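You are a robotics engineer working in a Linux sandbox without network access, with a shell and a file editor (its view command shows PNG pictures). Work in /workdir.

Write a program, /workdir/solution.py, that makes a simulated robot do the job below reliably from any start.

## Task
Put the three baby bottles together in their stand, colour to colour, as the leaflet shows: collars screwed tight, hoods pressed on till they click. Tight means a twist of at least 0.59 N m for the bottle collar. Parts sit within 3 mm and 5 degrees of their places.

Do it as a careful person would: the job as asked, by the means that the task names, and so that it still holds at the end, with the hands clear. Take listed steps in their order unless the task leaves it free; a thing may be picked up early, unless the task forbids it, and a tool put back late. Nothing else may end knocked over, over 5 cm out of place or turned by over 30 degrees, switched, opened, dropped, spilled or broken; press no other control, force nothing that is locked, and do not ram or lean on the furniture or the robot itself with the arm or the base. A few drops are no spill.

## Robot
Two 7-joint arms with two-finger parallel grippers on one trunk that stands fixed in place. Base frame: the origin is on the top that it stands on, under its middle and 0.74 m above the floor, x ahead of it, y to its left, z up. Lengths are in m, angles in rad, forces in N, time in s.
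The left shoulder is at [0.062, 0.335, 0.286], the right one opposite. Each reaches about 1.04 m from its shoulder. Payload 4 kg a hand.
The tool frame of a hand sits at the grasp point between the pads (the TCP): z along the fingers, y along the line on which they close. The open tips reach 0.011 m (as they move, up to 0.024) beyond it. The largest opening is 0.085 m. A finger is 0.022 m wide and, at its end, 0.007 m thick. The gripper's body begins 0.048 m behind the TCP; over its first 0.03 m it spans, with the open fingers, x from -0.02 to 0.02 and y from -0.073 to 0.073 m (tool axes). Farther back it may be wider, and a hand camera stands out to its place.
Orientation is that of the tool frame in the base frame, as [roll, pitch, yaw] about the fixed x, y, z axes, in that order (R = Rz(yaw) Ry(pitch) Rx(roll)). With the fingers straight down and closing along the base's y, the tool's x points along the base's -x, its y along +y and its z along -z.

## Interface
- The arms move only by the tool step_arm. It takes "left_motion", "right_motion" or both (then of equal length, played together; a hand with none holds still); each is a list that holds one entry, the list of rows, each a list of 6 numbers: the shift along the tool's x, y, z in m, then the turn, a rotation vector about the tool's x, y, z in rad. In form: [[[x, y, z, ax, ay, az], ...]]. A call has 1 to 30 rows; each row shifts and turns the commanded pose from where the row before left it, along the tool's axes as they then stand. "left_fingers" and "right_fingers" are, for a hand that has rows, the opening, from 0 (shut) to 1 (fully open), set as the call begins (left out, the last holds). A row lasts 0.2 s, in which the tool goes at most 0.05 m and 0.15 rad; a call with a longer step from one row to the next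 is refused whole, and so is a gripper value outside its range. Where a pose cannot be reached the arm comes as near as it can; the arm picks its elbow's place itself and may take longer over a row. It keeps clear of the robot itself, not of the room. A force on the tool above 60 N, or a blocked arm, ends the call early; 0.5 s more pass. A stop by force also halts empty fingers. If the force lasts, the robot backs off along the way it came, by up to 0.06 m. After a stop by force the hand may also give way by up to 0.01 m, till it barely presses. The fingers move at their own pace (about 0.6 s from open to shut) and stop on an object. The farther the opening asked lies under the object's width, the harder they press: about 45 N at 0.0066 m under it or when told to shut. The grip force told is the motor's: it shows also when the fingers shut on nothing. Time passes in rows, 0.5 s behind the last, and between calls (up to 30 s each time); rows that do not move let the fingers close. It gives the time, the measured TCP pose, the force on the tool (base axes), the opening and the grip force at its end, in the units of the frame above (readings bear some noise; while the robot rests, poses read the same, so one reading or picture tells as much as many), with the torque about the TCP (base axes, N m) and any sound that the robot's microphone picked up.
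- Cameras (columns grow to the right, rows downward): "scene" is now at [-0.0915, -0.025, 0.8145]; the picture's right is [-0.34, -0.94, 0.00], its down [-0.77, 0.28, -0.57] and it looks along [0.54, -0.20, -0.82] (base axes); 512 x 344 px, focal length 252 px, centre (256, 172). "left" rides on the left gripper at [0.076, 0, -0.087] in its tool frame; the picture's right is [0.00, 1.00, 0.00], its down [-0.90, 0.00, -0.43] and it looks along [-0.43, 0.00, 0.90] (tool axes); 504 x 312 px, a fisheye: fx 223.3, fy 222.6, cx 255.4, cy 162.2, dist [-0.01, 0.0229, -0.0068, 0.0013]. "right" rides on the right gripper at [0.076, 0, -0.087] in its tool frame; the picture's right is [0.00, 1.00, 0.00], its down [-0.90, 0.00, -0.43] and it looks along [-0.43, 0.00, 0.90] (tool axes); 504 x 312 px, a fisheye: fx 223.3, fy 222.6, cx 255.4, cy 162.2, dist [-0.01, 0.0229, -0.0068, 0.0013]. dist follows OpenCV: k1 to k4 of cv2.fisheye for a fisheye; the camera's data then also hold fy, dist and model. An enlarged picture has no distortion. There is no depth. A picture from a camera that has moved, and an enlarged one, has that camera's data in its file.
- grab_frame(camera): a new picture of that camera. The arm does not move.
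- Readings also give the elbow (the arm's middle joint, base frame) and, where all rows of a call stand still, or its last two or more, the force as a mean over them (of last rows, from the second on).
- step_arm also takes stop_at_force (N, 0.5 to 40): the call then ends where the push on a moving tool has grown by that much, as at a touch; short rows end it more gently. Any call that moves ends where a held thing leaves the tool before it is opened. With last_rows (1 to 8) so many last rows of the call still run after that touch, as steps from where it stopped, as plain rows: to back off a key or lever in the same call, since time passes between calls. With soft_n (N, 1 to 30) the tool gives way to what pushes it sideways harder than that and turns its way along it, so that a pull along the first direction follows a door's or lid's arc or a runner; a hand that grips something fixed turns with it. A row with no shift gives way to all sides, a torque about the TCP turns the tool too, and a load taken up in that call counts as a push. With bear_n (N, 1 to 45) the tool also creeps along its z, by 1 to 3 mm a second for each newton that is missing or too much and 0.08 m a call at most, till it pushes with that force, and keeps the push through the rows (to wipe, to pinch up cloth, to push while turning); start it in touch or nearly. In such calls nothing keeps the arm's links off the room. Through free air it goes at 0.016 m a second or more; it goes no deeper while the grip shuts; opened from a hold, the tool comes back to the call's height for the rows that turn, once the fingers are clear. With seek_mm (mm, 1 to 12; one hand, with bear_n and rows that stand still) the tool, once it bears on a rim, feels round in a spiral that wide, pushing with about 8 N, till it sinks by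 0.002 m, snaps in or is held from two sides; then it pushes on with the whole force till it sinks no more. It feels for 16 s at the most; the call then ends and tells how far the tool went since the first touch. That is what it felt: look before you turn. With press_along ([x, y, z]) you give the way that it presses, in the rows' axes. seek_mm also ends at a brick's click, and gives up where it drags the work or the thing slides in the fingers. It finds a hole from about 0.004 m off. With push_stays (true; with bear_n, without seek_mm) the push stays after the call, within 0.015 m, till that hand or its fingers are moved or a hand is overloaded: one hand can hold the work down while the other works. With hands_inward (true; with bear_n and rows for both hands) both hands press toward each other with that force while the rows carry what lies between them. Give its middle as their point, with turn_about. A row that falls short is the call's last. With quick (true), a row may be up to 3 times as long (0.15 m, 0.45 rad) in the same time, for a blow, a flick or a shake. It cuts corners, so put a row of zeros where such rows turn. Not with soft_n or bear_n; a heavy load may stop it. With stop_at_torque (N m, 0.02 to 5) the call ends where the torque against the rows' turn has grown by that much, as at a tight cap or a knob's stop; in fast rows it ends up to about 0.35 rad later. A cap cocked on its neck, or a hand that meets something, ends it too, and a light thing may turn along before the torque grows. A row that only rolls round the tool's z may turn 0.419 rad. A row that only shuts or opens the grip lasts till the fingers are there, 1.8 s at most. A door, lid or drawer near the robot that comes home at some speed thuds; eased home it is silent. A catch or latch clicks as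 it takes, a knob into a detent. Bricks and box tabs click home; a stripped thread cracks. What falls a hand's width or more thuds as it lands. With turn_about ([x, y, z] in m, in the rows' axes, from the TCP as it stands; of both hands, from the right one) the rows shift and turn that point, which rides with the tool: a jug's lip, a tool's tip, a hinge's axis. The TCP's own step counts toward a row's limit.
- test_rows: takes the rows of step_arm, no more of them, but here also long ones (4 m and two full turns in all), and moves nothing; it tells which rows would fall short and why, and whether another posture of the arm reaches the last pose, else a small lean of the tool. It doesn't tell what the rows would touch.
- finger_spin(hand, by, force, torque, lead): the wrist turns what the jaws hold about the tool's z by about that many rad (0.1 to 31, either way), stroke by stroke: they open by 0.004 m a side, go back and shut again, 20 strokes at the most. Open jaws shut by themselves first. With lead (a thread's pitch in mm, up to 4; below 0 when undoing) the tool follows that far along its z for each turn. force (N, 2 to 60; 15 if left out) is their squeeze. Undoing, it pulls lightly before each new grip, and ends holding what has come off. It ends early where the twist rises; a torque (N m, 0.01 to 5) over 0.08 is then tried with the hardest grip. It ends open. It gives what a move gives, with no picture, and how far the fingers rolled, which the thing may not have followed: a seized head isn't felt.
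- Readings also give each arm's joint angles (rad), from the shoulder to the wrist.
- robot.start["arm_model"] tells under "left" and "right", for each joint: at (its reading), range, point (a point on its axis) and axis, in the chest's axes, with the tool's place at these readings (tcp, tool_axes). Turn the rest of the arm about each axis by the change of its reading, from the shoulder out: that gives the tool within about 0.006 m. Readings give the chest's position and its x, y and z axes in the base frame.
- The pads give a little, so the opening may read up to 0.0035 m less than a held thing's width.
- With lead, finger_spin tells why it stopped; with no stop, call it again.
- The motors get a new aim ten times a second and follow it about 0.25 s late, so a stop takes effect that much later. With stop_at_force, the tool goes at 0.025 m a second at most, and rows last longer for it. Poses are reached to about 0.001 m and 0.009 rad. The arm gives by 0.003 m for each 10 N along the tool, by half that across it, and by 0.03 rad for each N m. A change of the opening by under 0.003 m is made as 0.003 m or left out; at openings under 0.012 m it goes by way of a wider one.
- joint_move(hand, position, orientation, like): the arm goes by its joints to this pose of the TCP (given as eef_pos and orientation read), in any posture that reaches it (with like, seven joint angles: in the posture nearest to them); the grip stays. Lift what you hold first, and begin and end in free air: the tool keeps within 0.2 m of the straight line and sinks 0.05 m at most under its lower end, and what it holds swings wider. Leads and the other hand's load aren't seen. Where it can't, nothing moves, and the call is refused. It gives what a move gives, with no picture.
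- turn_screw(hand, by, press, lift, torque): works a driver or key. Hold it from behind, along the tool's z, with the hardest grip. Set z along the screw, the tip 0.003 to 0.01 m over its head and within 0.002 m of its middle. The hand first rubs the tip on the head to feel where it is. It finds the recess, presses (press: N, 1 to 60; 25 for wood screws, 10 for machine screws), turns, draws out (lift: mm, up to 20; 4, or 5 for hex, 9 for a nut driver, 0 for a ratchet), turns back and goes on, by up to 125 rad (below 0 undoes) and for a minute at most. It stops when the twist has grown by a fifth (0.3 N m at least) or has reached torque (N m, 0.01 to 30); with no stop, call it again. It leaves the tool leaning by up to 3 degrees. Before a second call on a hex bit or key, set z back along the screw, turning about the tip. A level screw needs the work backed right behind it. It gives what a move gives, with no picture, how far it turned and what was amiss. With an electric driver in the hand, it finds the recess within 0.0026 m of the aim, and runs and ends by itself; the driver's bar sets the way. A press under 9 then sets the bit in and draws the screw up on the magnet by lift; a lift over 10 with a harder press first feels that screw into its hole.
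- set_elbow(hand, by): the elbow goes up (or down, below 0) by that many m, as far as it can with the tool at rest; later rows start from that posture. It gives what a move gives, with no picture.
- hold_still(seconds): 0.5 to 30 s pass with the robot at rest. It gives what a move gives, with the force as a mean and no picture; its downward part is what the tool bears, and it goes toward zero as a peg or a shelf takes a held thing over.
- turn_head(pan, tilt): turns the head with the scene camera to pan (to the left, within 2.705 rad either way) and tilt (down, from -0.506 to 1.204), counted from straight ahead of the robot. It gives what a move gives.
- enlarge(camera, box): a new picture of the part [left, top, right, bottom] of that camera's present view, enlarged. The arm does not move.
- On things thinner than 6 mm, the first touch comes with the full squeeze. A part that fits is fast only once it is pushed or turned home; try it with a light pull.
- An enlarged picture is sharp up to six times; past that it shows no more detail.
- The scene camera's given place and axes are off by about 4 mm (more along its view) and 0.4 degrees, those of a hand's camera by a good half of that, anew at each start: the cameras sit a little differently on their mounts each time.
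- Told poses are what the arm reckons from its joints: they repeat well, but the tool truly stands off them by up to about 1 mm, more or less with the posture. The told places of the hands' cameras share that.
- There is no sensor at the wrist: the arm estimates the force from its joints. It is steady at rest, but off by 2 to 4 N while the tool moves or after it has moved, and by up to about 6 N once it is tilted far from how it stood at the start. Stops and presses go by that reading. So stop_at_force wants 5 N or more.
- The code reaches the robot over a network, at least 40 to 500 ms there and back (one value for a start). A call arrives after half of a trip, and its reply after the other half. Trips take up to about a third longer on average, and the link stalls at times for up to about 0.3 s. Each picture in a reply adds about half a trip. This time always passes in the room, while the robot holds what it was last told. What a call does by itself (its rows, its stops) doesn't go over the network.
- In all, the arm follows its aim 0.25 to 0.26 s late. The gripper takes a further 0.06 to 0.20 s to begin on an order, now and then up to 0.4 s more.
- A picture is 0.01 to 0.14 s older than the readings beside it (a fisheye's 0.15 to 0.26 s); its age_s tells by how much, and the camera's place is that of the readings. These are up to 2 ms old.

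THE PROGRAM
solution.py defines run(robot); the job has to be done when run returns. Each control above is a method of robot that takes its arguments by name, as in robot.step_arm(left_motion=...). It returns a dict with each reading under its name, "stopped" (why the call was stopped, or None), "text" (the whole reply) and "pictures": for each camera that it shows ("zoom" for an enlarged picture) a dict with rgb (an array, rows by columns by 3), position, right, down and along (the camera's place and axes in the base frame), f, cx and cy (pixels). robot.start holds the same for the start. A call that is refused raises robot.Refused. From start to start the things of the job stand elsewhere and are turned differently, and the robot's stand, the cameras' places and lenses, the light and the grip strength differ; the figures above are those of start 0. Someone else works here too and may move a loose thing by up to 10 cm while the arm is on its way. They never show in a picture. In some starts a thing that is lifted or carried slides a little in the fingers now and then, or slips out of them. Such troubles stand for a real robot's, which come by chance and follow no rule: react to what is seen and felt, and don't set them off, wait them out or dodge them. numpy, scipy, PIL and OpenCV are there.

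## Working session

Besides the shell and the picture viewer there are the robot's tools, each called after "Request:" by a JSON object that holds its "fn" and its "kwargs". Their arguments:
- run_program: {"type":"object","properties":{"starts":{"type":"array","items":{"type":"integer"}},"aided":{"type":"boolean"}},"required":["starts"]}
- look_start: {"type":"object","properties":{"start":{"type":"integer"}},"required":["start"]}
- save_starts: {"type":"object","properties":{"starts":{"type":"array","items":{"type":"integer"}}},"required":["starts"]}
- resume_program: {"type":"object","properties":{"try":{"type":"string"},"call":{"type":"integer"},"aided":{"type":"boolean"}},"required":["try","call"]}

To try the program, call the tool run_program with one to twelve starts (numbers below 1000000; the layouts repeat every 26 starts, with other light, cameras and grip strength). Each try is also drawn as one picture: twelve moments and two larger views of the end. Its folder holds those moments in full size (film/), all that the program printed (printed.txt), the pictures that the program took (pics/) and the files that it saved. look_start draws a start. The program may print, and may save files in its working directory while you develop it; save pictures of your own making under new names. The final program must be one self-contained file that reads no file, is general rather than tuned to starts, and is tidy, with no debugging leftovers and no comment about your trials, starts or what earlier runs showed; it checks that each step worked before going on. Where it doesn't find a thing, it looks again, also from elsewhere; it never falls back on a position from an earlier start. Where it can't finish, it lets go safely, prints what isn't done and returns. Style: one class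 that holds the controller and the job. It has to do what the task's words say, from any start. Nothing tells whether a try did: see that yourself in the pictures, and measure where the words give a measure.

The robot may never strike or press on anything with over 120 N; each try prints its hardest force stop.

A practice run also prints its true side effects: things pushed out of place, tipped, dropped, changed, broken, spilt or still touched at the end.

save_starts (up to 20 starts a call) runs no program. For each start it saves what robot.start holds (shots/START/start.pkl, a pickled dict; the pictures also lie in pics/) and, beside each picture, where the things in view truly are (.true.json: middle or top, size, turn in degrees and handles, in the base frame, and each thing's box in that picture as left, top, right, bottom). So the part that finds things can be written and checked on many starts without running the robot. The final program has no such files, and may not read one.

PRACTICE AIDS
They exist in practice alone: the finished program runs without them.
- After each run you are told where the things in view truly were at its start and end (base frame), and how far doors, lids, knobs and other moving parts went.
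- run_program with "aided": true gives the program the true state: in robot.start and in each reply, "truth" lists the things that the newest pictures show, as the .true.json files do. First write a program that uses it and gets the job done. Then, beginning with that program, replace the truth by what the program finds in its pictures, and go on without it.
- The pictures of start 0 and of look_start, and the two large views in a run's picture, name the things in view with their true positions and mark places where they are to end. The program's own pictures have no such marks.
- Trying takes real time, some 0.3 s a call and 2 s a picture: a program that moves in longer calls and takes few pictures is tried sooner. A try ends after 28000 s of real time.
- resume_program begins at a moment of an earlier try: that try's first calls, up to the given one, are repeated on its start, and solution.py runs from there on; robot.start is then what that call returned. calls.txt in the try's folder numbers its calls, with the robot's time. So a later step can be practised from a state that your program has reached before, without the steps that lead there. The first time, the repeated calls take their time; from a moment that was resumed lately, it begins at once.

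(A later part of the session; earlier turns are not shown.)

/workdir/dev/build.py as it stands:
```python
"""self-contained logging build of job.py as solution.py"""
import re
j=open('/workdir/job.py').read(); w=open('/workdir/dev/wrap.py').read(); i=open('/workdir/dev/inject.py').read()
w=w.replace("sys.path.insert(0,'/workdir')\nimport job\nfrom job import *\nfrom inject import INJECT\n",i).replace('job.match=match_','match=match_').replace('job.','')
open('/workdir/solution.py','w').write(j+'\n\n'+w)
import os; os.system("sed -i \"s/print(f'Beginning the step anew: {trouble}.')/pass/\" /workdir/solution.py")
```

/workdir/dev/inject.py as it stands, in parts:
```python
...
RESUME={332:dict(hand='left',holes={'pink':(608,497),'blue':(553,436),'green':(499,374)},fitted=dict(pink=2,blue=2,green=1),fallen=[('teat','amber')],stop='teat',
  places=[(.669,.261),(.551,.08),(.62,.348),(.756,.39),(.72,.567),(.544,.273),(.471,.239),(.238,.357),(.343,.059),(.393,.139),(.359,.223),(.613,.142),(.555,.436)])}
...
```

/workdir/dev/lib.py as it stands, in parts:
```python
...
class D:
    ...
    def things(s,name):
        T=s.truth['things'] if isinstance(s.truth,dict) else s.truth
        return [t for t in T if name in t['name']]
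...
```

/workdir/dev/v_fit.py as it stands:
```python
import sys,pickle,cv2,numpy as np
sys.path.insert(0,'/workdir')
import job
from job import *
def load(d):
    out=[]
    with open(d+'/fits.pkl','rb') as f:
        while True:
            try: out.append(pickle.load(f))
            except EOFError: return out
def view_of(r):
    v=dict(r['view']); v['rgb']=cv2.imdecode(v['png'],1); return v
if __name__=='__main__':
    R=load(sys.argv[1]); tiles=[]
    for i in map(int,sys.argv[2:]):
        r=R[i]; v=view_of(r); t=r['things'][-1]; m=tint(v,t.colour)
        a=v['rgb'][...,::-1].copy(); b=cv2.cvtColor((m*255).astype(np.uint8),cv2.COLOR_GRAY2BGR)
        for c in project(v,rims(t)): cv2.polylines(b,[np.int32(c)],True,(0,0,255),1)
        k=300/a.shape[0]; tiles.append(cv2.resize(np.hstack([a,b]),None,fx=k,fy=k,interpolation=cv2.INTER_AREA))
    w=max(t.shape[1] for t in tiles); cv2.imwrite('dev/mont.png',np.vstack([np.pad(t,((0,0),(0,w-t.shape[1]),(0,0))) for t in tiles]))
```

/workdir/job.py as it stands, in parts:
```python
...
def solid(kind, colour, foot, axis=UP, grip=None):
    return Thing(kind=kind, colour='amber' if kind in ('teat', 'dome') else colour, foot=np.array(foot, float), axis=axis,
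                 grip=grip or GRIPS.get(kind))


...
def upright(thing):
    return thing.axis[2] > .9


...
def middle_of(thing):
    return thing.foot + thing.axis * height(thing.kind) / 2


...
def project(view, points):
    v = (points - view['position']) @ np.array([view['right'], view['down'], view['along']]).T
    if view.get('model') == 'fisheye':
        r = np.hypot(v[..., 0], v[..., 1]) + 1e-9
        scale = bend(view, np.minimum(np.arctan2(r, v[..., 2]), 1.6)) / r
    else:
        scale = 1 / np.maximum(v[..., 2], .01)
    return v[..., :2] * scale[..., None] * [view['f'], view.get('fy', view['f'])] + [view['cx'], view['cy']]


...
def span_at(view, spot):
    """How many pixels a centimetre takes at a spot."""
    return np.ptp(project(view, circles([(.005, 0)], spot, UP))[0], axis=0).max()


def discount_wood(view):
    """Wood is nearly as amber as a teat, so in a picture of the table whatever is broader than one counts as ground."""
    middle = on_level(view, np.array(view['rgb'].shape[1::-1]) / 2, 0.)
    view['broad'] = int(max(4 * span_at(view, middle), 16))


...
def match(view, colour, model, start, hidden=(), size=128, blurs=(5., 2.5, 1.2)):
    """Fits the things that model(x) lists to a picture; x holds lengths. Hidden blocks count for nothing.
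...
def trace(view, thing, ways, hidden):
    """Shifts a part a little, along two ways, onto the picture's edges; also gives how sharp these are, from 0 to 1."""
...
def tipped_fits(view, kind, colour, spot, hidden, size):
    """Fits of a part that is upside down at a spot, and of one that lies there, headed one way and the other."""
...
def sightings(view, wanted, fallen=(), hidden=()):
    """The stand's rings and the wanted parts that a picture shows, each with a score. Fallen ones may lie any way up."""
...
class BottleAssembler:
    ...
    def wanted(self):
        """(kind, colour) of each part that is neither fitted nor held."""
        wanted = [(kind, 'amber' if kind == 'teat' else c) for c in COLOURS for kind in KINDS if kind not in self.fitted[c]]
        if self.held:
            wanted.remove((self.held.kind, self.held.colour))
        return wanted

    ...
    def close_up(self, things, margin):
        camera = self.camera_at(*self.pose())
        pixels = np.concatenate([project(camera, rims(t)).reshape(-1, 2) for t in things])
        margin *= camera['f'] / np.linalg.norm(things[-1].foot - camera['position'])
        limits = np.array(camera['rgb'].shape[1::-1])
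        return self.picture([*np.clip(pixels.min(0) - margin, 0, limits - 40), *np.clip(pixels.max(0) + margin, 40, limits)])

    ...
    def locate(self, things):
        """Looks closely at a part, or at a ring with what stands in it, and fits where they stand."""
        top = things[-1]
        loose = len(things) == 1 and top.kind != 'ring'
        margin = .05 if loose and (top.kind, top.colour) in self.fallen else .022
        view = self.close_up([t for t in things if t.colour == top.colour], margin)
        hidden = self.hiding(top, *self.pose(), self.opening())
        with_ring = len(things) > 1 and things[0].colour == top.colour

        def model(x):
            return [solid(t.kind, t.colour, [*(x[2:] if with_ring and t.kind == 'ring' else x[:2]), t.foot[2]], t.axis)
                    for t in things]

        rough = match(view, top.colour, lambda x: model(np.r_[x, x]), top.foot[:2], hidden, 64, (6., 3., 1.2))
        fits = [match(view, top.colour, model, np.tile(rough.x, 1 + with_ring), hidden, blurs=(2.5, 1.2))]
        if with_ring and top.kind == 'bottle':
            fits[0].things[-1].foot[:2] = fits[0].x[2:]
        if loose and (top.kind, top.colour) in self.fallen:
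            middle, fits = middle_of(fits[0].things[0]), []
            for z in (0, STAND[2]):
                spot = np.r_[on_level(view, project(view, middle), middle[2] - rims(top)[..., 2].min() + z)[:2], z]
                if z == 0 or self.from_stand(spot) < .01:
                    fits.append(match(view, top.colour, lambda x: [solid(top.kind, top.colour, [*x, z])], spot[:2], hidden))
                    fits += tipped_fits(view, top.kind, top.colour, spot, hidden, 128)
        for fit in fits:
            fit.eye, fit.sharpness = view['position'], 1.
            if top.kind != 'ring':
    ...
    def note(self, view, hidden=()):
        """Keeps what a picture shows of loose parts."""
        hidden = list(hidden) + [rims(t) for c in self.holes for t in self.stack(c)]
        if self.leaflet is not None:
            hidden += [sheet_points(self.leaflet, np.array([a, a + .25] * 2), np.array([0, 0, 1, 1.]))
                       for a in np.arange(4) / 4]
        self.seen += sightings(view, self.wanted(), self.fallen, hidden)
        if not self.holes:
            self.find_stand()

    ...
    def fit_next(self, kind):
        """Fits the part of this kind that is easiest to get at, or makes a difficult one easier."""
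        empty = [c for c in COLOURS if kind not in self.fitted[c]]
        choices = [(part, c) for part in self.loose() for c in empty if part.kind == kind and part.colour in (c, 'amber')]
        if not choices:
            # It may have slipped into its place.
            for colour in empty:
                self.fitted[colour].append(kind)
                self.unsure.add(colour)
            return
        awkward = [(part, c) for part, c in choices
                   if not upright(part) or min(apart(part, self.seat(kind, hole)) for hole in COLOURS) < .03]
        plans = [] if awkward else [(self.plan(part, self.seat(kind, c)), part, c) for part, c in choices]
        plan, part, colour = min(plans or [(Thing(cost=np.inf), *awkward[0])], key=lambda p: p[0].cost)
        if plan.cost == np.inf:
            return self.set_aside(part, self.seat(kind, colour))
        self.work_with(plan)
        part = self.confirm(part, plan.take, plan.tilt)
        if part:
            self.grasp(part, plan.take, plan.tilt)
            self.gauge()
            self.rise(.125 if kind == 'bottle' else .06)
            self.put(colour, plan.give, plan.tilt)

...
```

View /workdir/dev/mont.png

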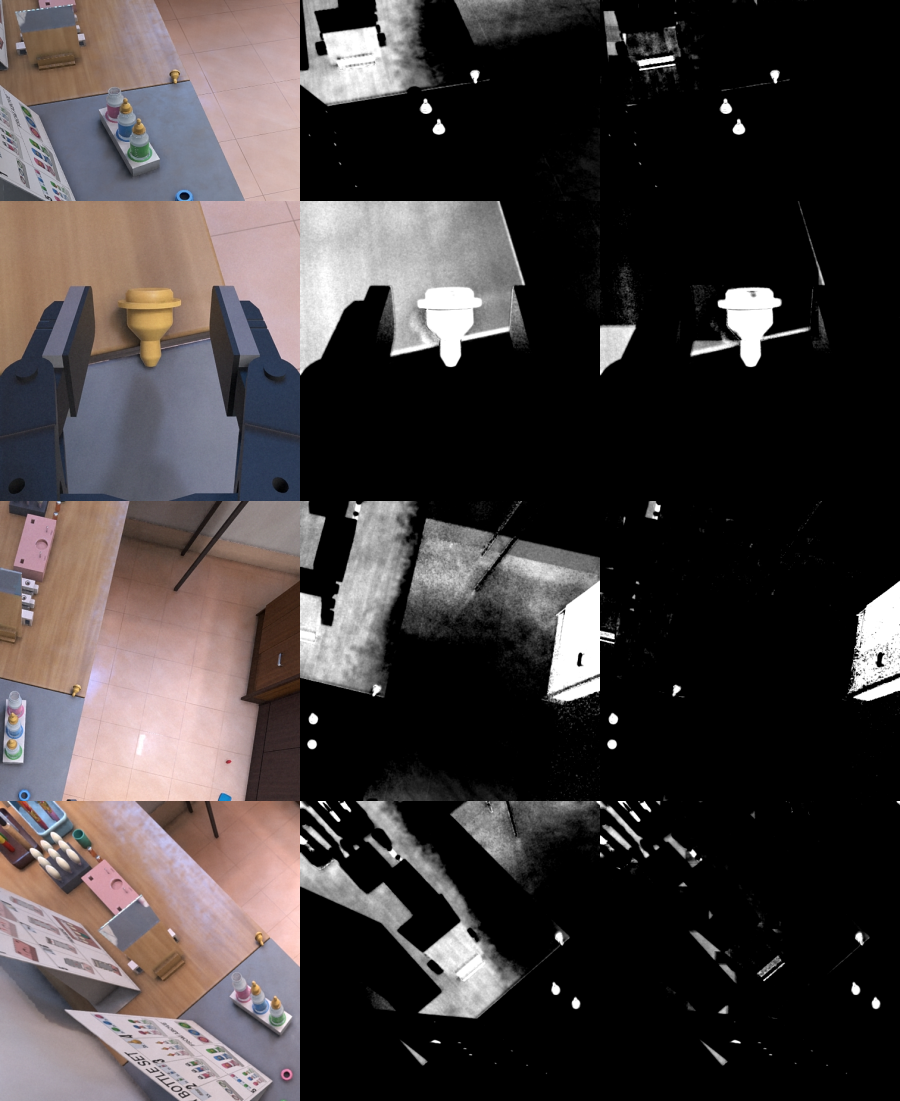

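```bash
cd /workdir && python - <<'E'
s=open('job.py').read()
def rep(a,b):
    global s
    assert s.count(a)==1,(a,s.count(a))
    s=s.replace(a,b)
rep("""        loose = len(things) == 1 and top.kind != 'ring'
        margin = .05 if loose and (top.kind, top.colour) in self.fallen else .022
        view = self.close_up([t for t in things if t.colour == top.colour], margin)
""","""        fallen = len(things) == 1 and (top.kind, top.colour) in self.fallen
        view = self.close_up([t for t in things if t.colour == top.colour], .05 if fallen else .022)
        if fallen:
            discount_wood(view)
""")
rep("""        if loose and (top.kind, top.colour) in self.fallen:
""","""        if fallen:
""")
rep("""        self.seen += sightings(view, self.wanted(), self.fallen, hidden)
""","""        if ('teat', 'amber') in self.fallen:
            discount_wood(view)
        self.seen += sightings(view, self.wanted(), self.fallen, hidden)
""")
open('job.py','w').write(s)
E
cat > dev/t_wood2.py <<'E'
import sys,glob
sys.path.insert(0,'/workdir/dev')
from v_fit import *
out=[]
for d in sorted(glob.glob('runs/03[2-9]_*')+glob.glob('runs/0[45]*')):
    try: R=load(d)
    except Exception: continue
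    for r in R:
        t=r['things'][-1]
        if r['tag']!='loc' or len(r['things'])!=1 or t.kind!='teat': continue
        v0=view_of(r); w=v0['rgb'].shape[1]/span_at(v0,t.foot)
        if w<10.5 and upright(t): continue
        sc=[]
        for new in(0,1):
            v=view_of(r)
            if new: discount_wood(v)
            f=match(v,'amber',lambda x:[solid('teat','amber',t.foot+[*x,0],t.axis)],[0,0],r['hidden'],blurs=(1.2,)); sc.append((f.score,f.x))
        out.append((sc[1][0]-sc[0][0],sc[0][0],np.linalg.norm(sc[1][1]-sc[0][1])*1000,d[5:],r['i']))
out.sort(); print(len(out)); [print('%.3f %.2f %.2fmm %s %d'%o) for o in out[:6]+out[-4:]]
E
python dev/t_wood2.py; cat > dev/t_wood3.py <<'E'
import sys
sys.path.insert(0,'/workdir/dev')
from v_fit import *
R=load('runs/054_start634')
for i in (27,28):
    r=R[i]; v=view_of(r); discount_wood(v); hid=r['hidden']
    fits=tipped_fits(v,'teat','amber',np.array([.954,-.349,0]),hid,128)+[match(v,'amber',lambda x:[solid('teat','amber',[*x,0])],[.954,-.349],hid)]
    for f in fits: print(i,'%.2f'%f.score,'%.2f'%trace(v,f.things[0],np.eye(3)[:2],hid)[1],np.round(middle_of(f.things[0]),4),np.round(f.things[0].axis,2))
    print([t for t in r['truth'] if t['centre'][0]>.9 and 'teat' in t['name']])
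E
python dev/t_wood3.py
```

```text
125
-0.366 0.38 2.97mm 054_start634 57
-0.360 0.38 2.34mm 037_start404 66
-0.355 0.36 0.88mm 037_start404 79
-0.349 0.35 0.02mm 033_start332 65
-0.343 0.34 0.38mm 037_start404 61
-0.318 0.32 0.21mm 033_start332 48
0.003 0.99 0.00mm 032_start201 28
0.004 0.69 0.31mm 037_start404 59
0.136 0.44 1.57mm 054_start634 27
0.147 0.44 1.74mm 054_start634 28
27 0.82 0.41 [ 0.9564 -0.3494  0.0108] [-0.91  0.17 -0.39]
27 0.50 0.44 [ 0.9654 -0.3496  0.0108] [ 0.92 -0.05 -0.39]
27 0.57 0.45 [ 0.9651 -0.3509  0.0205] [0. 0. 1.]
[{'name': 'bottle teat', 'centre': [0.956, -0.35, 0.011], 'size': [0.034, 0.034, 0.041], 'yaw': 18.0, 'tilt': 113, 'foot_top_z': [-0.016, 0.038]}]
28 0.84 0.42 [ 0.9564 -0.3493  0.0108] [-0.91  0.17 -0.39]
28 0.50 0.43 [ 0.9658 -0.3494  0.0108] [ 0.92 -0.01 -0.39]
28 0.59 0.47 [ 0.9656 -0.3511  0.0205] [0. 0. 1.]
[{'name': 'bottle teat', 'centre': [0.956, -0.35, 0.011], 'size': [0.034, 0.034, 0.041], 'yaw': 18.0, 'tilt': 113, 'foot_top_z': [-0.016, 0.038]}]
```

```bash
cd /workdir && python - <<'E'
s=open('job.py').read()
a="""            # It may have slipped into its place.
            for colour in empty:
"""
b="""            # It may have slipped into its place, or have been dismissed wrongly.
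            del self.phantoms[:1]
            for colour in empty:
"""
assert s.count(a)==1
open('job.py','w').write(s.replace(a,b))
E
cat >> dev/inject.py <<'E'
RESUME[634]=dict(hand='right',holes={'pink':(806,-131),'blue':(724,-148),'green':(643,-163)},fitted=dict(pink=1,blue=2,green=2),fallen=[('teat','amber')],
  places=[(.834,-.032),(.545,-.164),(.578,-.038),(.408,-.11),(.878,-.29),(.475,-.132),(.458,-.04),(.19,.005),(.486,-.245),(.376,-.263),(.42,-.339),(.377,.053),(.725,-.148)])
E
awk 'length>125' job.py; cp job.py dev/job_v14.py; python dev/build.py; sed -n 120,126p runs/054_start634/calls.txt | cut -c1-120
```

```text
120 207.1 s step_arm
121 207.5 s enlarge
122 209.1 s step_arm
123 211.7 s step_arm
124 213.0 s step_arm
125 216.3 s step_arm
126 219.6 s joint_move
```

Request:
{"fn": "save_starts", "kwargs": {"starts": [634]}}

```text
shots/634: start.pkl, pics/000_scene.true.json, pics/000_right.true.json, pics/000_left.true.json
```

Request:
{"fn": "resume_program", "kwargs": {"try": "054_start634", "call": 124, "aided": true}}

```text
start 634: the program ran to its end; ended at 1043 s after 466 calls; force stops 0; side effects: none; picture: runs/056_start634/film.png
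truly, at the start (base frame, m): bottle stand middle [0.725, -0.148, 0.017], turned -169.0 degrees; baby bottle middle [0.834, -0.032, 0.055], turned 106.0 degrees; bottle teat middle [0.545, -0.164, 0.021], turned 122.0 degrees; baby bottle middle [0.578, -0.038, 0.055], turned 89.0 degrees; bottle teat middle [0.408, -0.11, 0.021], turned 80.0 degrees; baby bottle middle [0.878, -0.29, 0.055], turned -178.0 degrees; bottle teat middle [0.475, -0.132, 0.021], turned 144.0 degrees; bottle collar middle [0.458, -0.04, 0.009], turned -163.0 degrees; bottle hood middle [0.19, 0.005, 0.022], turned -46.0 degrees; bottle collar middle [0.486, -0.245, 0.009], turned 83.0 degrees; bottle hood middle [0.376, -0.263, 0.022], turned 81.0 degrees; bottle collar middle [0.42, -0.339, 0.009], turned -16.0 degrees; bottle hood middle [0.377, 0.053, 0.022], turned 112.0 degrees; bottle leaflet middle [0.667, 0.15, 0.133], turned 10.0 degrees
truly, at the end (base frame, m): bottle stand middle [0.724, -0.147, 0.017], turned -169.0 degrees; baby bottle middle [0.804, -0.13, 0.061], turned -19.0 degrees; bottle teat middle [0.804, -0.13, 0.129], turned 139.0 degrees; baby bottle middle [0.724, -0.146, 0.061], turned 42.0 degrees; bottle teat middle [0.723, -0.146, 0.129], turned 27.0 degrees; baby bottle middle [0.643, -0.163, 0.061], turned 174.0 degrees; bottle teat middle [0.642, -0.162, 0.129], turned 119.0 degrees; bottle collar middle [0.804, -0.13, 0.111], turned -125.0 degrees; bottle hood middle [0.804, -0.13, 0.136], turned -164.0 degrees; bottle collar middle [0.724, -0.146, 0.111], turned -137.0 degrees; bottle hood middle [0.724, -0.146, 0.136], turned 77.0 degrees; bottle collar middle [0.643, -0.163, 0.111], turned 165.0 degrees; bottle hood middle [0.643, -0.163, 0.136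], turned 166.0 degrees
All three bottles are put together.
real 1648s ['++', '++', '--++']
```

```bash
cd /workdir && grep "^==\|FIT.*a teat\|  tight" runs/056_start634/log.txt | sed -n 1,22p | cut -c1-130; python dev/t_blk.py | grep "05[46]_start6\(34\|08\)" | cut -c1-80; diff <(cat job.py) dev/job_v14.py && echo same
```

```text
== go_ready
== survey -0.24
== look_from right 0.43 0.33 0.05
== look_from right 0.38 0.45 0.5
== look_from right 1.23 0.33 0.05
== search 7 7 leaflet [0.669  0.053  0.1784] holes {'pink': '(806 -131)', 'blue': '(724 -148)', 'green': '(643 -163)'}
== set_aside a teat(955 -349) lean112 h168 a teat(806 -131)
== calibrate right
== confirm a teat(955 -349) lean112 h168 -0.19 0.87
== go_ready
  FIT6@45 loc a teat(956 -349) lean112 h169 s0.83 v1.00 err(0.3 0.8) dz34.8 tilt113 e0.40
== set_down
== confirm a teat(398 -143) -0.33 0.42
  FIT7@56 loc a teat(408 -135) s0.99 v1.00 err(-0.4 0.5) dz0.0 tilt0 e0.87
  FIT8@60 took a teat(408 -135) s0.97 v0.72 err(-0.2 0.1) dz0.0 tilt0 d(0.0 0.0 0.0) x(-1.3)
== put teat pink 0.26 0.42
  FIT10@64 slid a teat(706 -220) s0.98 v0.72 err(0.1 0.1) dz-0.6 tilt0 d(0.0 0.0 -0.3) x(-1.5)
== review pink 0.26 0.42
  FIT11@77 loc a teat(805 -131) s0.97 v1.00 err(-0.6 0.9) dz0.0 tilt0 e0.88
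== confirm g collar(420 -339) -0.29 0.0
== put collar green 0.28 0.00
  FIT14@86 loc a teat(644 -163) s0.99 v1.00 err(-0.2 0.1) dz0.0 tilt0 e0.85
054_start608 P26 t0.14 r690 out-1.00 n7 lat13 blk0 True
054_start608 P28 t0.14 r689 out-0.98 n8 lat10 blk0 True
054_start608 P26 t0.42 r765 out-1.00 n6 lat13 blk0 True
054_start608 P28 t0.42 r766 out-0.94 n8 lat5 blk1 False
054_start608 P26 t0.42 r765 out-0.97 n6 lat13 blk0 True
056_start634 P26 t0.14 r690 out-1.00 n7 lat12 blk0 True
056_start634 P28 t0.14 r690 out-0.98 n6 lat12 blk0 True
056_start634 P26 t0.42 r766 out-0.95 n8 lat1 blk1 False
056_start634 P24 t0.42 r764 out-0.98 n4 lat11 blk0 False
056_start634 P24 t0.42 r765 out-0.98 n5 lat11 blk0 True
056_start634 P24 t0.42 r765 out-0.99 n6 lat11 blk0 True
same
```

```bash
cd /workdir && cp job.py solution.py && python -m pyflakes solution.py 2>&1 | head; python -c "import solution" && grep -n "open(\|truth\|pickle" solution.py; md5sum solution.py job.py
```

```text
python3.13: No module named pyflakes
b671ee50351e16cb08356a251f50a5a8  solution.py
b671ee50351e16cb08356a251f50a5a8  job.py
```

Request:
{"fn": "run_program", "kwargs": {"starts": [636,637,638,639,640,641,642,643,644,645,646,647]}}

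```text
start 636: the program ran to its end; ended at 880 s after 523 calls; force stops 0; side effects: none; picture: runs/057_start636/film.png
truly, at the start (base frame, m): bottle stand middle [0.58, -0.145, 0.017], turned -5.0 degrees; baby bottle middle [0.846, -0.293, 0.055], turned 128.0 degrees; bottle teat middle [0.751, -0.225, 0.021], turned -85.0 degrees; baby bottle middle [0.681, -0.051, 0.055], turned 170.0 degrees; bottle teat middle [0.692, -0.28, 0.021], turned 49.0 degrees; baby bottle middle [0.763, -0.128, 0.055], turned -25.0 degrees; bottle teat middle [0.517, -0.315, 0.021], turned -8.0 degrees; bottle collar middle [0.348, -0.342, 0.009], turned -110.0 degrees; bottle hood middle [0.605, -0.302, 0.022], turned 150.0 degrees; bottle collar middle [0.379, -0.04, 0.009], turned 64.0 degrees; bottle hood middle [0.258, -0.345, 0.022], turned 19.0 degrees; bottle collar middle [0.317, -0.17, 0.009], turned 108.0 degrees; bottle hood middle [0.249, 0.077, 0.022], turned 154.0 degrees; bottle leaflet middle [0.668, 0.102, 0.133], turned 3.0 degrees
truly, at the end (base frame, m): bottle stand middle [0.579, -0.147, 0.017], turned -3.0 degrees; baby bottle middle [0.498, -0.142, 0.061], turned 135.0 degrees; baby bottle middle [0.579, -0.147, 0.061], turned 134.0 degrees; bottle teat middle [0.579, -0.148, 0.129], turned 37.0 degrees; baby bottle middle [0.662, -0.152, 0.061], turned -22.0 degrees; bottle teat middle [0.498, -0.143, 0.129], turned -6.0 degrees; bottle collar middle [0.498, -0.142, 0.111], turned 74.0 degrees; bottle hood middle [0.498, -0.142, 0.136], turned 173.0 degrees; bottle collar middle [0.579, -0.147, 0.111], turned -150.0 degrees; bottle hood middle [0.579, -0.147, 0.136], turned 56.0 degrees; bottle collar middle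 [0.662, -0.152, 0.111], turned -95.0 degrees; bottle hood middle [0.662, -0.152, 0.136], turned 106.0 degrees
Beginning the step anew: the bottle does not go in.
All three bottles are put together.

start 637: the program ran to its end; ended at 800 s after 467 calls; force stops 0; side effects: none; picture: runs/057_start637/film.png
truly, at the start (base frame, m): bottle stand middle [0.218, -0.037, 0.017], turned -91.0 degrees; baby bottle middle [0.243, -0.242, 0.055], turned 53.0 degrees; bottle teat middle [0.086, 0.195, 0.021], turned -131.0 degrees; baby bottle middle [0.136, -0.236, 0.055], turned 79.0 degrees; bottle teat middle [0.304, -0.1, 0.021], turned 132.0 degrees; baby bottle middle [0.083, -0.125, 0.055], turned -30.0 degrees; bottle teat middle [0.272, -0.353, 0.021], turned 160.0 degrees; bottle collar middle [0.3, 0.185, 0.009], turned 143.0 degrees; bottle hood middle [0.335, 0.285, 0.022], turned 11.0 degrees; bottle collar middle [0.215, 0.224, 0.009], turned -27.0 degrees; bottle hood middle [0.307, 0.017, 0.022], turned 96.0 degrees; bottle collar middle [0.121, 0.125, 0.009], turned 23.0 degrees; bottle hood middle [0.117, -0.027, 0.022], turned 21.0 degrees; bottle leaflet middle [0.509, -0.027, 0.133], turned -104.0 degrees; mirror pane middle [0.36, -0.588, 0.093], turned 0.0 degrees; slotted block middle [0.36, -0.59, 0.015], turned 0.0 degrees
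truly, at the end (base frame, m): bottle stand middle [0.22, -0.036, 0.017], turned -90.0 degrees; baby bottle middle [0.22, 0.046, 0.061], turned 22.0 degrees; baby bottle middle [0.22, -0.037, 0.061], turned -26.0 degrees; bottle teat middle [0.221, 0.046, 0.129], turned 51.0 degrees; baby bottle middle [0.22, -0.118, 0.061], turned -33.0 degrees; bottle teat middle [0.22, -0.037, 0.129], turned 132.0 degrees; bottle collar middle [0.22, 0.046, 0.111], turned -89.0 degrees; bottle hood middle [0.22, 0.046, 0.136], turned 10.0 degrees; bottle collar middle [0.22, -0.037, 0.111], turned 98.0 degrees; bottle hood middle [0.22, -0.037, 0.136], turned 121.0 degrees; bottle collar middle [0.22, -0.118, 0.111], turned 142.0 degrees; bottle hood middle [0.22, -0.118, 0.136], turned -46.0 degrees
All three bottles are put together.

start 638: the program ran to its end; ended at 1015 s after 515 calls; force stops 0; side effects: none; picture: runs/057_start638/film.png
truly, at the start (base frame, m): bottle stand middle [0.58, -0.142, 0.017], turned -1.0 degrees; baby bottle middle [0.915, -0.119, 0.055], turned 23.0 degrees; bottle teat middle [0.821, -0.313, 0.021], turned -162.0 degrees; baby bottle middle [0.623, -0.241, 0.055], turned -41.0 degrees; bottle teat middle [0.414, -0.149, 0.021], turned 17.0 degrees; baby bottle middle [0.763, -0.073, 0.055], turned 42.0 degrees; bottle teat middle [0.685, -0.045, 0.021], turned 61.0 degrees; bottle collar middle [0.277, -0.273, 0.009], turned -9.0 degrees; bottle hood middle [0.321, -0.191, 0.022], turned -36.0 degrees; bottle collar middle [0.32, -0.064, 0.009], turned -62.0 degrees; bottle hood middle [0.601, -0.032, 0.022], turned 173.0 degrees; bottle collar middle [0.449, -0.337, 0.009], turned 162.0 degrees; bottle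 hood middle [0.207, -0.073, 0.022], turned -101.0 degrees; bottle leaflet middle [0.602, 0.162, 0.133], turned 15.0 degrees
truly, at the end (base frame, m): bottle stand middle [0.58, -0.144, 0.017], turned 0.0 degrees; baby bottle middle [0.497, -0.144, 0.061], turned -39.0 degrees; baby bottle middle [0.58, -0.144, 0.061], turned -18.0 degrees; bottle teat middle [0.579, -0.145, 0.129], turned 56.0 degrees; baby bottle middle [0.662, -0.144, 0.061], turned -30.0 degrees; bottle teat middle [0.497, -0.144, 0.129], turned 25.0 degrees; bottle collar middle [0.497, -0.144, 0.111], turned 161.0 degrees; bottle hood middle [0.497, -0.144, 0.136], turned -19.0 degrees; bottle collar middle [0.58, -0.144, 0.111], turned 69.0 degrees; bottle hood middle [0.58, -0.144, 0.136], turned 170.0 degrees; bottle collar middle [0.662, -0.144, 0.111], turned -83.0 degrees; bottle hood middle [0.662, -0.144, 0.136], turned -139.0 degrees
All three bottles are put together.

start 639: the program ran to its end; ended at 986 s after 464 calls; force stops 0; side effects: none; picture: runs/057_start639/film.png
truly, at the start (base frame, m): bottle stand middle [0.506, 0.405, 0.017], turned 45.0 degrees; baby bottle middle [0.668, 0.682, 0.055], turned -159.0 degrees; bottle teat middle [0.449, 0.508, 0.021], turned 159.0 degrees; baby bottle middle [0.856, 0.457, 0.055], turned -105.0 degrees; bottle teat middle [0.523, 0.275, 0.021], turned -154.0 degrees; baby bottle middle [0.633, 0.551, 0.055], turned 110.0 degrees; bottle teat middle [0.759, 0.492, 0.021], turned 120.0 degrees; bottle collar middle [0.445, 0.087, 0.009], turned 96.0 degrees; bottle hood middle [0.413, 0.438, 0.022], turned -180.0 degrees; bottle collar middle [0.559, 0.15, 0.009], turned -68.0 degrees; bottle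 hood middle [0.325, 0.329, 0.022], turned 166.0 degrees; bottle collar middle [0.161, 0.26, 0.009], turned 147.0 degrees; bottle hood middle [0.429, 0.226, 0.022], turned -155.0 degrees; bottle leaflet middle [0.348, 0.62, 0.133], turned 46.0 degrees
truly, at the end (base frame, m): bottle stand middle [0.503, 0.402, 0.017], turned 47.0 degrees; baby bottle middle [0.447, 0.342, 0.061], turned 136.0 degrees; bottle teat middle [0.503, 0.402, 0.129], turned 127.0 degrees; baby bottle middle [0.503, 0.402, 0.061], turned -73.0 degrees; bottle teat middle [0.446, 0.342, 0.129], turned 176.0 degrees; baby bottle middle [0.559, 0.462, 0.061], turned 81.0 degrees; bottle teat middle [0.559, 0.462, 0.129], turned 100.0 degrees; bottle collar middle [0.447, 0.342, 0.111], turned -98.0 degrees; bottle hood middle [0.447, 0.342, 0.136], turned 91.0 degrees; bottle collar middle [0.503, 0.402, 0.111], turned 106.0 degrees; bottle hood middle [0.503, 0.402, 0.136], turned -151.0 degrees; bottle collar middle [0.559, 0.462, 0.111], turned 24.0 degrees; bottle hood middle [0.559, 0.462, 0.136], turned -105.0 degrees
All three bottles are put together.

start 640: the program ran to its end; ended at 820 s after 481 calls; force stops 0; side effects: none; picture: runs/057_start640/film.png
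truly, at the start (base frame, m): bottle stand middle [0.21, -0.539, 0.017], turned -89.0 degrees; baby bottle middle [0.334, -0.752, 0.055], turned -106.0 degrees; bottle teat middle [0.22, -0.248, 0.021], turned -14.0 degrees; baby bottle middle [0.178, -0.833, 0.055], turned 41.0 degrees; bottle teat middle [0.014, -0.422, 0.021], turned -65.0 degrees; baby bottle middle [0.09, -0.55, 0.055], turned -145.0 degrees; bottle teat middle [0.206, -0.732, 0.021], turned 80.0 degrees; bottle collar middle [0.154, -0.365, 0.009], turned 179.0 degrees; bottle hood middle [0.311, -0.256, 0.022], turned 16.0 degrees; bottle collar middle [0.293, -0.445, 0.009], turned -172.0 degrees; bottle hood middle [0.244, -0.179, 0.022], turned 40.0 degrees; bottle collar middle [0.325, -0.345, 0.009], turned -135.0 degrees; bottle hood middle [0.148, -0.258, 0.022], turned 98.0 degrees; bottle leaflet middle [0.49, -0.487, 0.133], turned -91.0 degrees
truly, at the end (base frame, m): bottle stand middle [0.208, -0.539, 0.017], turned -88.0 degrees; baby bottle middle [0.206, -0.457, 0.061], turned -127.0 degrees; bottle teat middle [0.206, -0.458, 0.129], turned -120.0 degrees; baby bottle middle [0.209, -0.539, 0.061], turned 49.0 degrees; baby bottle middle [0.211, -0.622, 0.061], turned -138.0 degrees; bottle collar middle [0.206, -0.457, 0.111], turned 18.0 degrees; bottle hood middle [0.206, -0.457, 0.136], turned -41.0 degrees; bottle collar middle [0.209, -0.539, 0.111], turned -109.0 degrees; bottle hood middle [0.209, -0.539, 0.136], turned -56.0 degrees; bottle collar middle [0.211, -0.622, 0.111], turned -1.0 degrees; bottle hood middle [0.211, -0.622, 0.136], turned -6.0 degrees
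All three bottles are put together.

start 641: the program ran to its end; ended at 900 s after 495 calls; force stops 0; side effects: none; picture: runs/057_start641/film.png
truly, at the start (base frame, m): bottle stand middle [0.463, -0.513, 0.017], turned -45.0 degrees; baby bottle middle [0.604, -0.742, 0.055], turned -28.0 degrees; bottle teat middle [0.47, -0.638, 0.021], turned -132.0 degrees; baby bottle middle [0.664, -0.585, 0.055], turned -28.0 degrees; bottle teat middle [0.434, -0.689, 0.021], turned 67.0 degrees; baby bottle middle [0.494, -0.416, 0.055], turned 18.0 degrees; bottle teat middle [0.508, -0.758, 0.021], turned -151.0 degrees; bottle collar middle [0.301, -0.429, 0.009], turned 166.0 degrees; bottle hood middle [0.422, -0.168, 0.022], turned -160.0 degrees; bottle collar middle [0.358, -0.345, 0.009], turned 69.0 degrees; bottle hood middle [0.301, -0.244, 0.022], turned -73.0 degrees; bottle collar middle [0.376, -0.607, 0.009], turned 107.0 degrees; bottle hood middle [0.209, -0.41, 0.022], turned 60.0 degrees; bottle leaflet middle [0.709, -0.357, 0.133], turned -53.0 degrees
truly, at the end (base frame, m): bottle stand middle [0.463, -0.514, 0.017], turned -44.0 degrees; baby bottle middle [0.405, -0.457, 0.061], turned -59.0 degrees; bottle teat middle [0.523, -0.57, 0.129], turned 113.0 degrees; baby bottle middle [0.463, -0.513, 0.061], turned -63.0 degrees; bottle teat middle [0.463, -0.513, 0.129], turned 116.0 degrees; baby bottle middle [0.523, -0.571, 0.061], turned -96.0 degrees; bottle teat middle [0.405, -0.457, 0.129], turned -176.0 degrees; bottle collar middle [0.405, -0.457, 0.111], turned -41.0 degrees; bottle hood middle [0.405, -0.457, 0.136], turned 157.0 degrees; bottle collar middle [0.463, -0.513, 0.111], turned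 -164.0 degrees; bottle hood middle [0.463, -0.513, 0.136], turned -114.0 degrees; bottle collar middle [0.523, -0.571, 0.111], turned -144.0 degrees; bottle hood middle [0.523, -0.571, 0.136], turned 61.0 degrees
All three bottles are put together.

start 642: the program ran to its end; ended at 769 s after 435 calls; force stops 0; side effects: none; picture: runs/057_start642/film.png
truly, at the start (base frame, m): bottle stand middle [0.504, 0.403, 0.017], turned 34.0 degrees; baby bottle middle [0.675, 0.41, 0.055], turned -20.0 degrees; bottle teat middle [0.689, 0.274, 0.021], turned -77.0 degrees; baby bottle middle [0.653, 0.576, 0.055], turned 89.0 degrees; bottle teat middle [0.456, 0.506, 0.021], turned 104.0 degrees; baby bottle middle [0.759, 0.556, 0.055], turned -114.0 degrees; bottle teat middle [0.762, 0.433, 0.021], turned 124.0 degrees; bottle collar middle [0.607, 0.316, 0.009], turned -163.0 degrees; bottle hood middle [0.303, 0.289, 0.022], turned -8.0 degrees; bottle collar middle [0.333, 0.128, 0.009], turned -146.0 degrees; bottle hood middle [0.138, 0.243, 0.022], turned 69.0 degrees; bottle collar middle [0.368, 0.203, 0.009], turned -159.0 degrees; bottle hood middle [0.464, 0.116, 0.022], turned -168.0 degrees; bottle leaflet middle [0.287, 0.536, 0.133], turned 45.0 degrees
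truly, at the end (base frame, m): bottle stand middle [0.504, 0.401, 0.017], turned 34.0 degrees; baby bottle middle [0.436, 0.355, 0.061], turned -36.0 degrees; bottle teat middle [0.435, 0.355, 0.129], turned -82.0 degrees; baby bottle middle [0.504, 0.401, 0.061], turned 69.0 degrees; bottle teat middle [0.571, 0.448, 0.129], turned 106.0 degrees; baby bottle middle [0.572, 0.448, 0.061], turned -137.0 degrees; bottle teat middle [0.503, 0.401, 0.129], turned 117.0 degrees; bottle collar middle [0.436, 0.355, 0.111], turned 0.0 degrees; bottle hood middle [0.436, 0.355, 0.136], turned 5.0 degrees; bottle collar middle [0.504, 0.401, 0.111], turned 96.0 degrees; bottle hood middle [0.504, 0.401, 0.136], turned 127.0 degrees; bottle collar middle [0.572, 0.448, 0.111], turned 28.0 degrees; bottle hood middle [0.572, 0.448, 0.136], turned -137.0 degrees
All three bottles are put together.

start 643: the program ran to its end; ended at 800 s after 467 calls; force stops 0; side effects: none; picture: runs/057_start643/film.png
truly, at the start (base frame, m): bottle stand middle [0.396, -0.364, 0.017], turned -46.0 degrees; baby bottle middle [0.638, -0.427, 0.055], turned -91.0 degrees; bottle teat middle [0.236, -0.417, 0.021], turned -22.0 degrees; baby bottle middle [0.54, -0.359, 0.055], turned 96.0 degrees; bottle teat middle [0.346, -0.496, 0.021], turned 80.0 degrees; baby bottle middle [0.41, -0.685, 0.055], turned 25.0 degrees; bottle teat middle [0.541, -0.59, 0.021], turned -160.0 degrees; bottle collar middle [0.391, -0.554, 0.009], turned -138.0 degrees; bottle hood middle [0.132, -0.112, 0.022], turned 166.0 degrees; bottle collar middle [0.209, -0.07, 0.009], turned 18.0 degrees; bottle hood middle [0.216, -0.182, 0.022], turned -23.0 degrees; bottle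 collar middle [0.375, -0.226, 0.009], turned 142.0 degrees; bottle hood middle [0.085, -0.211, 0.022], turned -133.0 degrees; bottle leaflet middle [0.664, -0.239, 0.133], turned -44.0 degrees
truly, at the end (base frame, m): bottle stand middle [0.39, -0.361, 0.017], turned -47.0 degrees; baby bottle middle [0.334, -0.301, 0.061], turned -94.0 degrees; bottle teat middle [0.447, -0.421, 0.129], turned -44.0 degrees; baby bottle middle [0.39, -0.362, 0.061], turned 42.0 degrees; bottle teat middle [0.333, -0.302, 0.129], turned 97.0 degrees; baby bottle middle [0.447, -0.422, 0.061], turned 28.0 degrees; bottle teat middle [0.39, -0.362, 0.129], turned 167.0 degrees; bottle collar middle [0.334, -0.301, 0.111], turned 53.0 degrees; bottle hood middle [0.334, -0.301, 0.136], turned 97.0 degrees; bottle collar middle [0.39, -0.362, 0.111], turned 66.0 degrees; bottle hood middle [0.39, -0.362, 0.136], turned -69.0 degrees; bottle collar middle [0.447, -0.422, 0.111], turned -113.0 degrees; bottle hood middle [0.447, -0.422, 0.136], turned 135.0 degrees
All three bottles are put together.

start 644: the program ran to its end; ended at 984 s after 505 calls; force stops 0; side effects: none; picture: runs/057_start644/film.png
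truly, at the start (base frame, m): bottle stand middle [0.555, 0.436, 0.017], turned -132.0 degrees; baby bottle middle [0.668, 0.262, 0.055], turned 30.0 degrees; bottle teat middle [0.55, 0.08, 0.021], turned 149.0 degrees; baby bottle middle [0.62, 0.349, 0.055], turned -131.0 degrees; baby bottle middle [0.72, 0.567, 0.055], turned -85.0 degrees; bottle teat middle [0.544, 0.274, 0.021], turned -57.0 degrees; bottle collar middle [0.471, 0.239, 0.009], turned 142.0 degrees; bottle hood middle [0.237, 0.357, 0.022], turned 177.0 degrees; bottle collar middle [0.343, 0.059, 0.009], turned 18.0 degrees; bottle hood middle [0.393, 0.14, 0.022], turned 58.0 degrees; bottle collar middle [0.359, 0.223, 0.009], turned 65.0 degrees; bottle hood middle [0.613, 0.142, 0.022], turned -26.0 degrees; bottle leaflet middle [0.392, 0.598, 0.133], turned 59.0 degrees
truly, at the end (base frame, m): bottle stand middle [0.557, 0.437, 0.017], turned -131.0 degrees; baby bottle middle [0.612, 0.499, 0.061], turned 12.0 degrees; bottle teat middle [0.557, 0.436, 0.129], turned 140.0 degrees; baby bottle middle [0.557, 0.436, 0.061], turned -157.0 degrees; baby bottle middle [0.504, 0.374, 0.061], turned -123.0 degrees; bottle teat middle [0.612, 0.499, 0.129], turned -82.0 degrees; bottle collar middle [0.612, 0.499, 0.111], turned -67.0 degrees; bottle hood middle [0.612, 0.499, 0.136], turned -85.0 degrees; bottle collar middle [0.557, 0.436, 0.111], turned -132.0 degrees; bottle hood middle [0.557, 0.436, 0.136], turned 101.0 degrees; bottle collar middle [0.504, 0.374, 0.111], turned -124.0 degrees; bottle hood middle [0.504, 0.374, 0.136], turned 0.0 degrees
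All three bottles are put together.

start 645: the program ran to its end; ended at 991 s after 562 calls; force stops 0; side effects: none; picture: runs/057_start645/film.png
truly, at the start (base frame, m): bottle stand middle [0.215, -0.04, 0.017], turned -90.0 degrees; baby bottle middle [0.165, -0.236, 0.055], turned -156.0 degrees; bottle teat middle [0.303, -0.067, 0.021], turned 91.0 degrees; baby bottle middle [0.375, -0.283, 0.055], turned -69.0 degrees; bottle teat middle [0.156, -0.325, 0.021], turned 97.0 degrees; baby bottle middle [0.329, -0.147, 0.055], turned -91.0 degrees; bottle teat middle [0.123, -0.118, 0.021], turned 157.0 degrees; bottle collar middle [0.036, 0.103, 0.009], turned 138.0 degrees; bottle hood middle [0.309, 0.174, 0.022], turned -45.0 degrees; bottle collar middle [0.366, 0.298, 0.009], turned -105.0 degrees; bottle hood middle [0.322, 0.061, 0.022], turned 51.0 degrees; bottle collar middle [0.111, 0.019, 0.009], turned 91.0 degrees; bottle hood middle [0.213, 0.19, 0.022], turned -157.0 degrees; bottle leaflet middle [0.509, 0.022, 0.133], turned -90.0 degrees; mirror pane middle [0.36, -0.588, 0.093], turned 0.0 degrees
truly, at the end (base frame, m): bottle stand middle [0.215, -0.039, 0.017], turned -91.0 degrees; baby bottle middle [0.216, 0.044, 0.061], turned 97.0 degrees; bottle teat middle [0.214, -0.038, 0.129], turned -136.0 degrees; baby bottle middle [0.215, -0.038, 0.061], turned -148.0 degrees; bottle teat middle [0.214, -0.122, 0.129], turned 7.0 degrees; baby bottle middle [0.214, -0.121, 0.061], turned -107.0 degrees; bottle teat middle [0.216, 0.044, 0.129], turned 179.0 degrees; bottle collar middle [0.216, 0.044, 0.111], turned -149.0 degrees; bottle hood middle [0.216, 0.044, 0.136], turned -32.0 degrees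; bottle collar middle [0.215, -0.038, 0.111], turned -139.0 degrees; bottle hood middle [0.215, -0.038, 0.136], turned 58.0 degrees; bottle collar middle [0.214, -0.121, 0.111], turned -137.0 degrees; bottle hood middle [0.214, -0.121, 0.136], turned -178.0 degrees
All three bottles are put together.

start 646: the program ran to its end; ended at 873 s after 486 calls; force stops 0; side effects: none; picture: runs/057_start646/film.png
truly, at the start (base frame, m): bottle stand middle [0.571, -0.113, 0.017], turned 2.0 degrees; baby bottle middle [0.874, -0.088, 0.055], turned 38.0 degrees; bottle teat middle [0.307, -0.133, 0.021], turned 154.0 degrees; baby bottle middle [0.763, -0.334, 0.055], turned 97.0 degrees; bottle teat middle [0.665, -0.28, 0.021], turned -55.0 degrees; baby bottle middle [0.748, -0.106, 0.055], turned 124.0 degrees; bottle teat middle [0.578, -0.247, 0.021], turned 102.0 degrees; bottle collar middle [0.369, -0.23, 0.009], turned -114.0 degrees; bottle hood middle [0.175, -0.174, 0.022], turned -69.0 degrees; bottle collar middle [0.222, -0.061, 0.009], turned 97.0 degrees; bottle hood middle [0.488, -0.323, 0.022], turned -8.0 degrees; bottle collar middle [0.553, -0.021, 0.009], turned 54.0 degrees; bottle hood middle [0.25, 0.055, 0.022], turned 78.0 degrees; bottle leaflet middle [0.564, 0.152, 0.133], turned -7.0 degrees
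truly, at the end (base frame, m): bottle stand middle [0.566, -0.11, 0.017], turned 3.0 degrees; baby bottle middle [0.484, -0.115, 0.061], turned -12.0 degrees; bottle teat middle [0.484, -0.115, 0.129], turned 114.0 degrees; baby bottle middle [0.567, -0.11, 0.061], turned 91.0 degrees; bottle teat middle [0.648, -0.105, 0.129], turned -62.0 degrees; baby bottle middle [0.649, -0.105, 0.061], turned 107.0 degrees; bottle teat middle [0.567, -0.111, 0.129], turned 87.0 degrees; bottle collar middle [0.484, -0.115, 0.111], turned 42.0 degrees; bottle hood middle [0.484, -0.115, 0.136], turned -39.0 degrees; bottle collar middle [0.567, -0.11, 0.111], turned -159.0 degrees; bottle hood middle [0.567, -0.11, 0.136], turned 17.0 degrees; bottle collar middle [0.649, -0.105, 0.111], turned 175.0 degrees; bottle hood middle [0.649, -0.105, 0.136], turned 23.0 degrees
All three bottles are put together.

start 647: the program ran to its end; ended at 844 s after 509 calls; force stops 0; side effects: none; picture: runs/057_start647/film.png
truly, at the start (base frame, m): bottle stand middle [0.628, -0.062, 0.017], turned 167.0 degrees; baby bottle middle [0.863, -0.04, 0.055], turned 133.0 degrees; bottle teat middle [0.518, -0.299, 0.021], turned -26.0 degrees; baby bottle middle [0.749, -0.287, 0.055], turned -26.0 degrees; bottle teat middle [0.588, -0.269, 0.021], turned -177.0 degrees; baby bottle middle [0.745, -0.177, 0.055], turned 92.0 degrees; bottle teat middle [0.825, -0.238, 0.021], turned -8.0 degrees; bottle collar middle [0.402, -0.071, 0.009], turned -114.0 degrees; bottle hood middle [0.329, -0.155, 0.022], turned 93.0 degrees; bottle collar middle [0.19, -0.069, 0.009], turned 103.0 degrees; bottle hood middle [0.511, -0.191, 0.022], turned -78.0 degrees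; bottle collar middle [0.654, -0.177, 0.009], turned -46.0 degrees; bottle hood middle [0.332, -0.239, 0.022], turned 147.0 degrees; bottle leaflet middle [0.557, 0.142, 0.133], turned -5.0 degrees
truly, at the end (base frame, m): bottle stand middle [0.624, -0.061, 0.017], turned 168.0 degrees; baby bottle middle [0.705, -0.078, 0.061], turned 151.0 degrees; bottle teat middle [0.625, -0.062, 0.129], turned -83.0 degrees; baby bottle middle [0.625, -0.062, 0.061], turned -78.0 degrees; bottle teat middle [0.545, -0.044, 0.129], turned -169.0 degrees; baby bottle middle [0.545, -0.044, 0.061], turned 76.0 degrees; bottle collar middle [0.705, -0.078, 0.111], turned -19.0 degrees; bottle hood middle [0.705, -0.078, 0.136], turned 82.0 degrees; bottle collar middle [0.625, -0.062, 0.111], turned 169.0 degrees; bottle hood middle [0.625, -0.062, 0.136], turned -64.0 degrees; bottle collar middle [0.545, -0.044, 0.111], turned -150.0 degrees; bottle hood middle [0.545, -0.044, 0.136], turned 121.0 degrees
All three bottles are put together.
```

```bash
cd /workdir; ls runs/057_start636 runs/057_start636/film; python - <<'E'
import sys,glob,json,cv2,numpy as np
sys.path.insert(0,'/workdir')
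from job import project
ends={636:[(.498,-.142),(.579,-.147),(.662,-.152)],637:[(.22,.046),(.22,-.037),(.22,-.118)],638:[(.497,-.144),(.58,-.144),(.662,-.144)],
640:[(.206,-.457),(.209,-.539),(.211,-.622)],644:[(.612,.499),(.557,.436),(.504,.374)],647:[(.705,-.078),(.625,-.062),(.545,-.044)]}
rows=[]
for n,P in ends.items():
    fs=sorted(glob.glob('runs/057_start%d/pics/*_zoom.json'%n),key=lambda f:int(f.split('/')[-1].split('_')[0])); row=[]
    for xy in P:
        hits=[]
        for f in fs:
            v={a:np.array(b) if isinstance(b,list) else b for a,b in json.load(open(f)).items()}
            if v['position'][2]>.45: continue
            im=cv2.imread(f[:-4]+'png'); p=project(v,np.array([*xy,.122])); c=np.array(im.shape[1::-1])/2
            if np.linalg.norm(p-c)<.2*im.shape[0]: hits.append(im)
        row+=[cv2.resize(h,(170,170),interpolation=cv2.INTER_AREA) for h in hits[-2:]]
    r=np.hstack(row); cv2.putText(r,str(n),(3,16),0,.6,(0,255,255),2); rows.append(r)
cv2.imwrite('dev/mont.png',np.vstack(rows))
E
```

```text
runs/057_start636:
calls.txt
film
film.png
pics
printed.txt
solution.py

runs/057_start636/film:
00_0s.png
01_46s.png
02_70s.png
03_109s.png
04_157s.png
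05_217s.png
06_268s.png
07_374s.png
08_519s.png
09_677s.png
10_752s.png
11_880s.png
```

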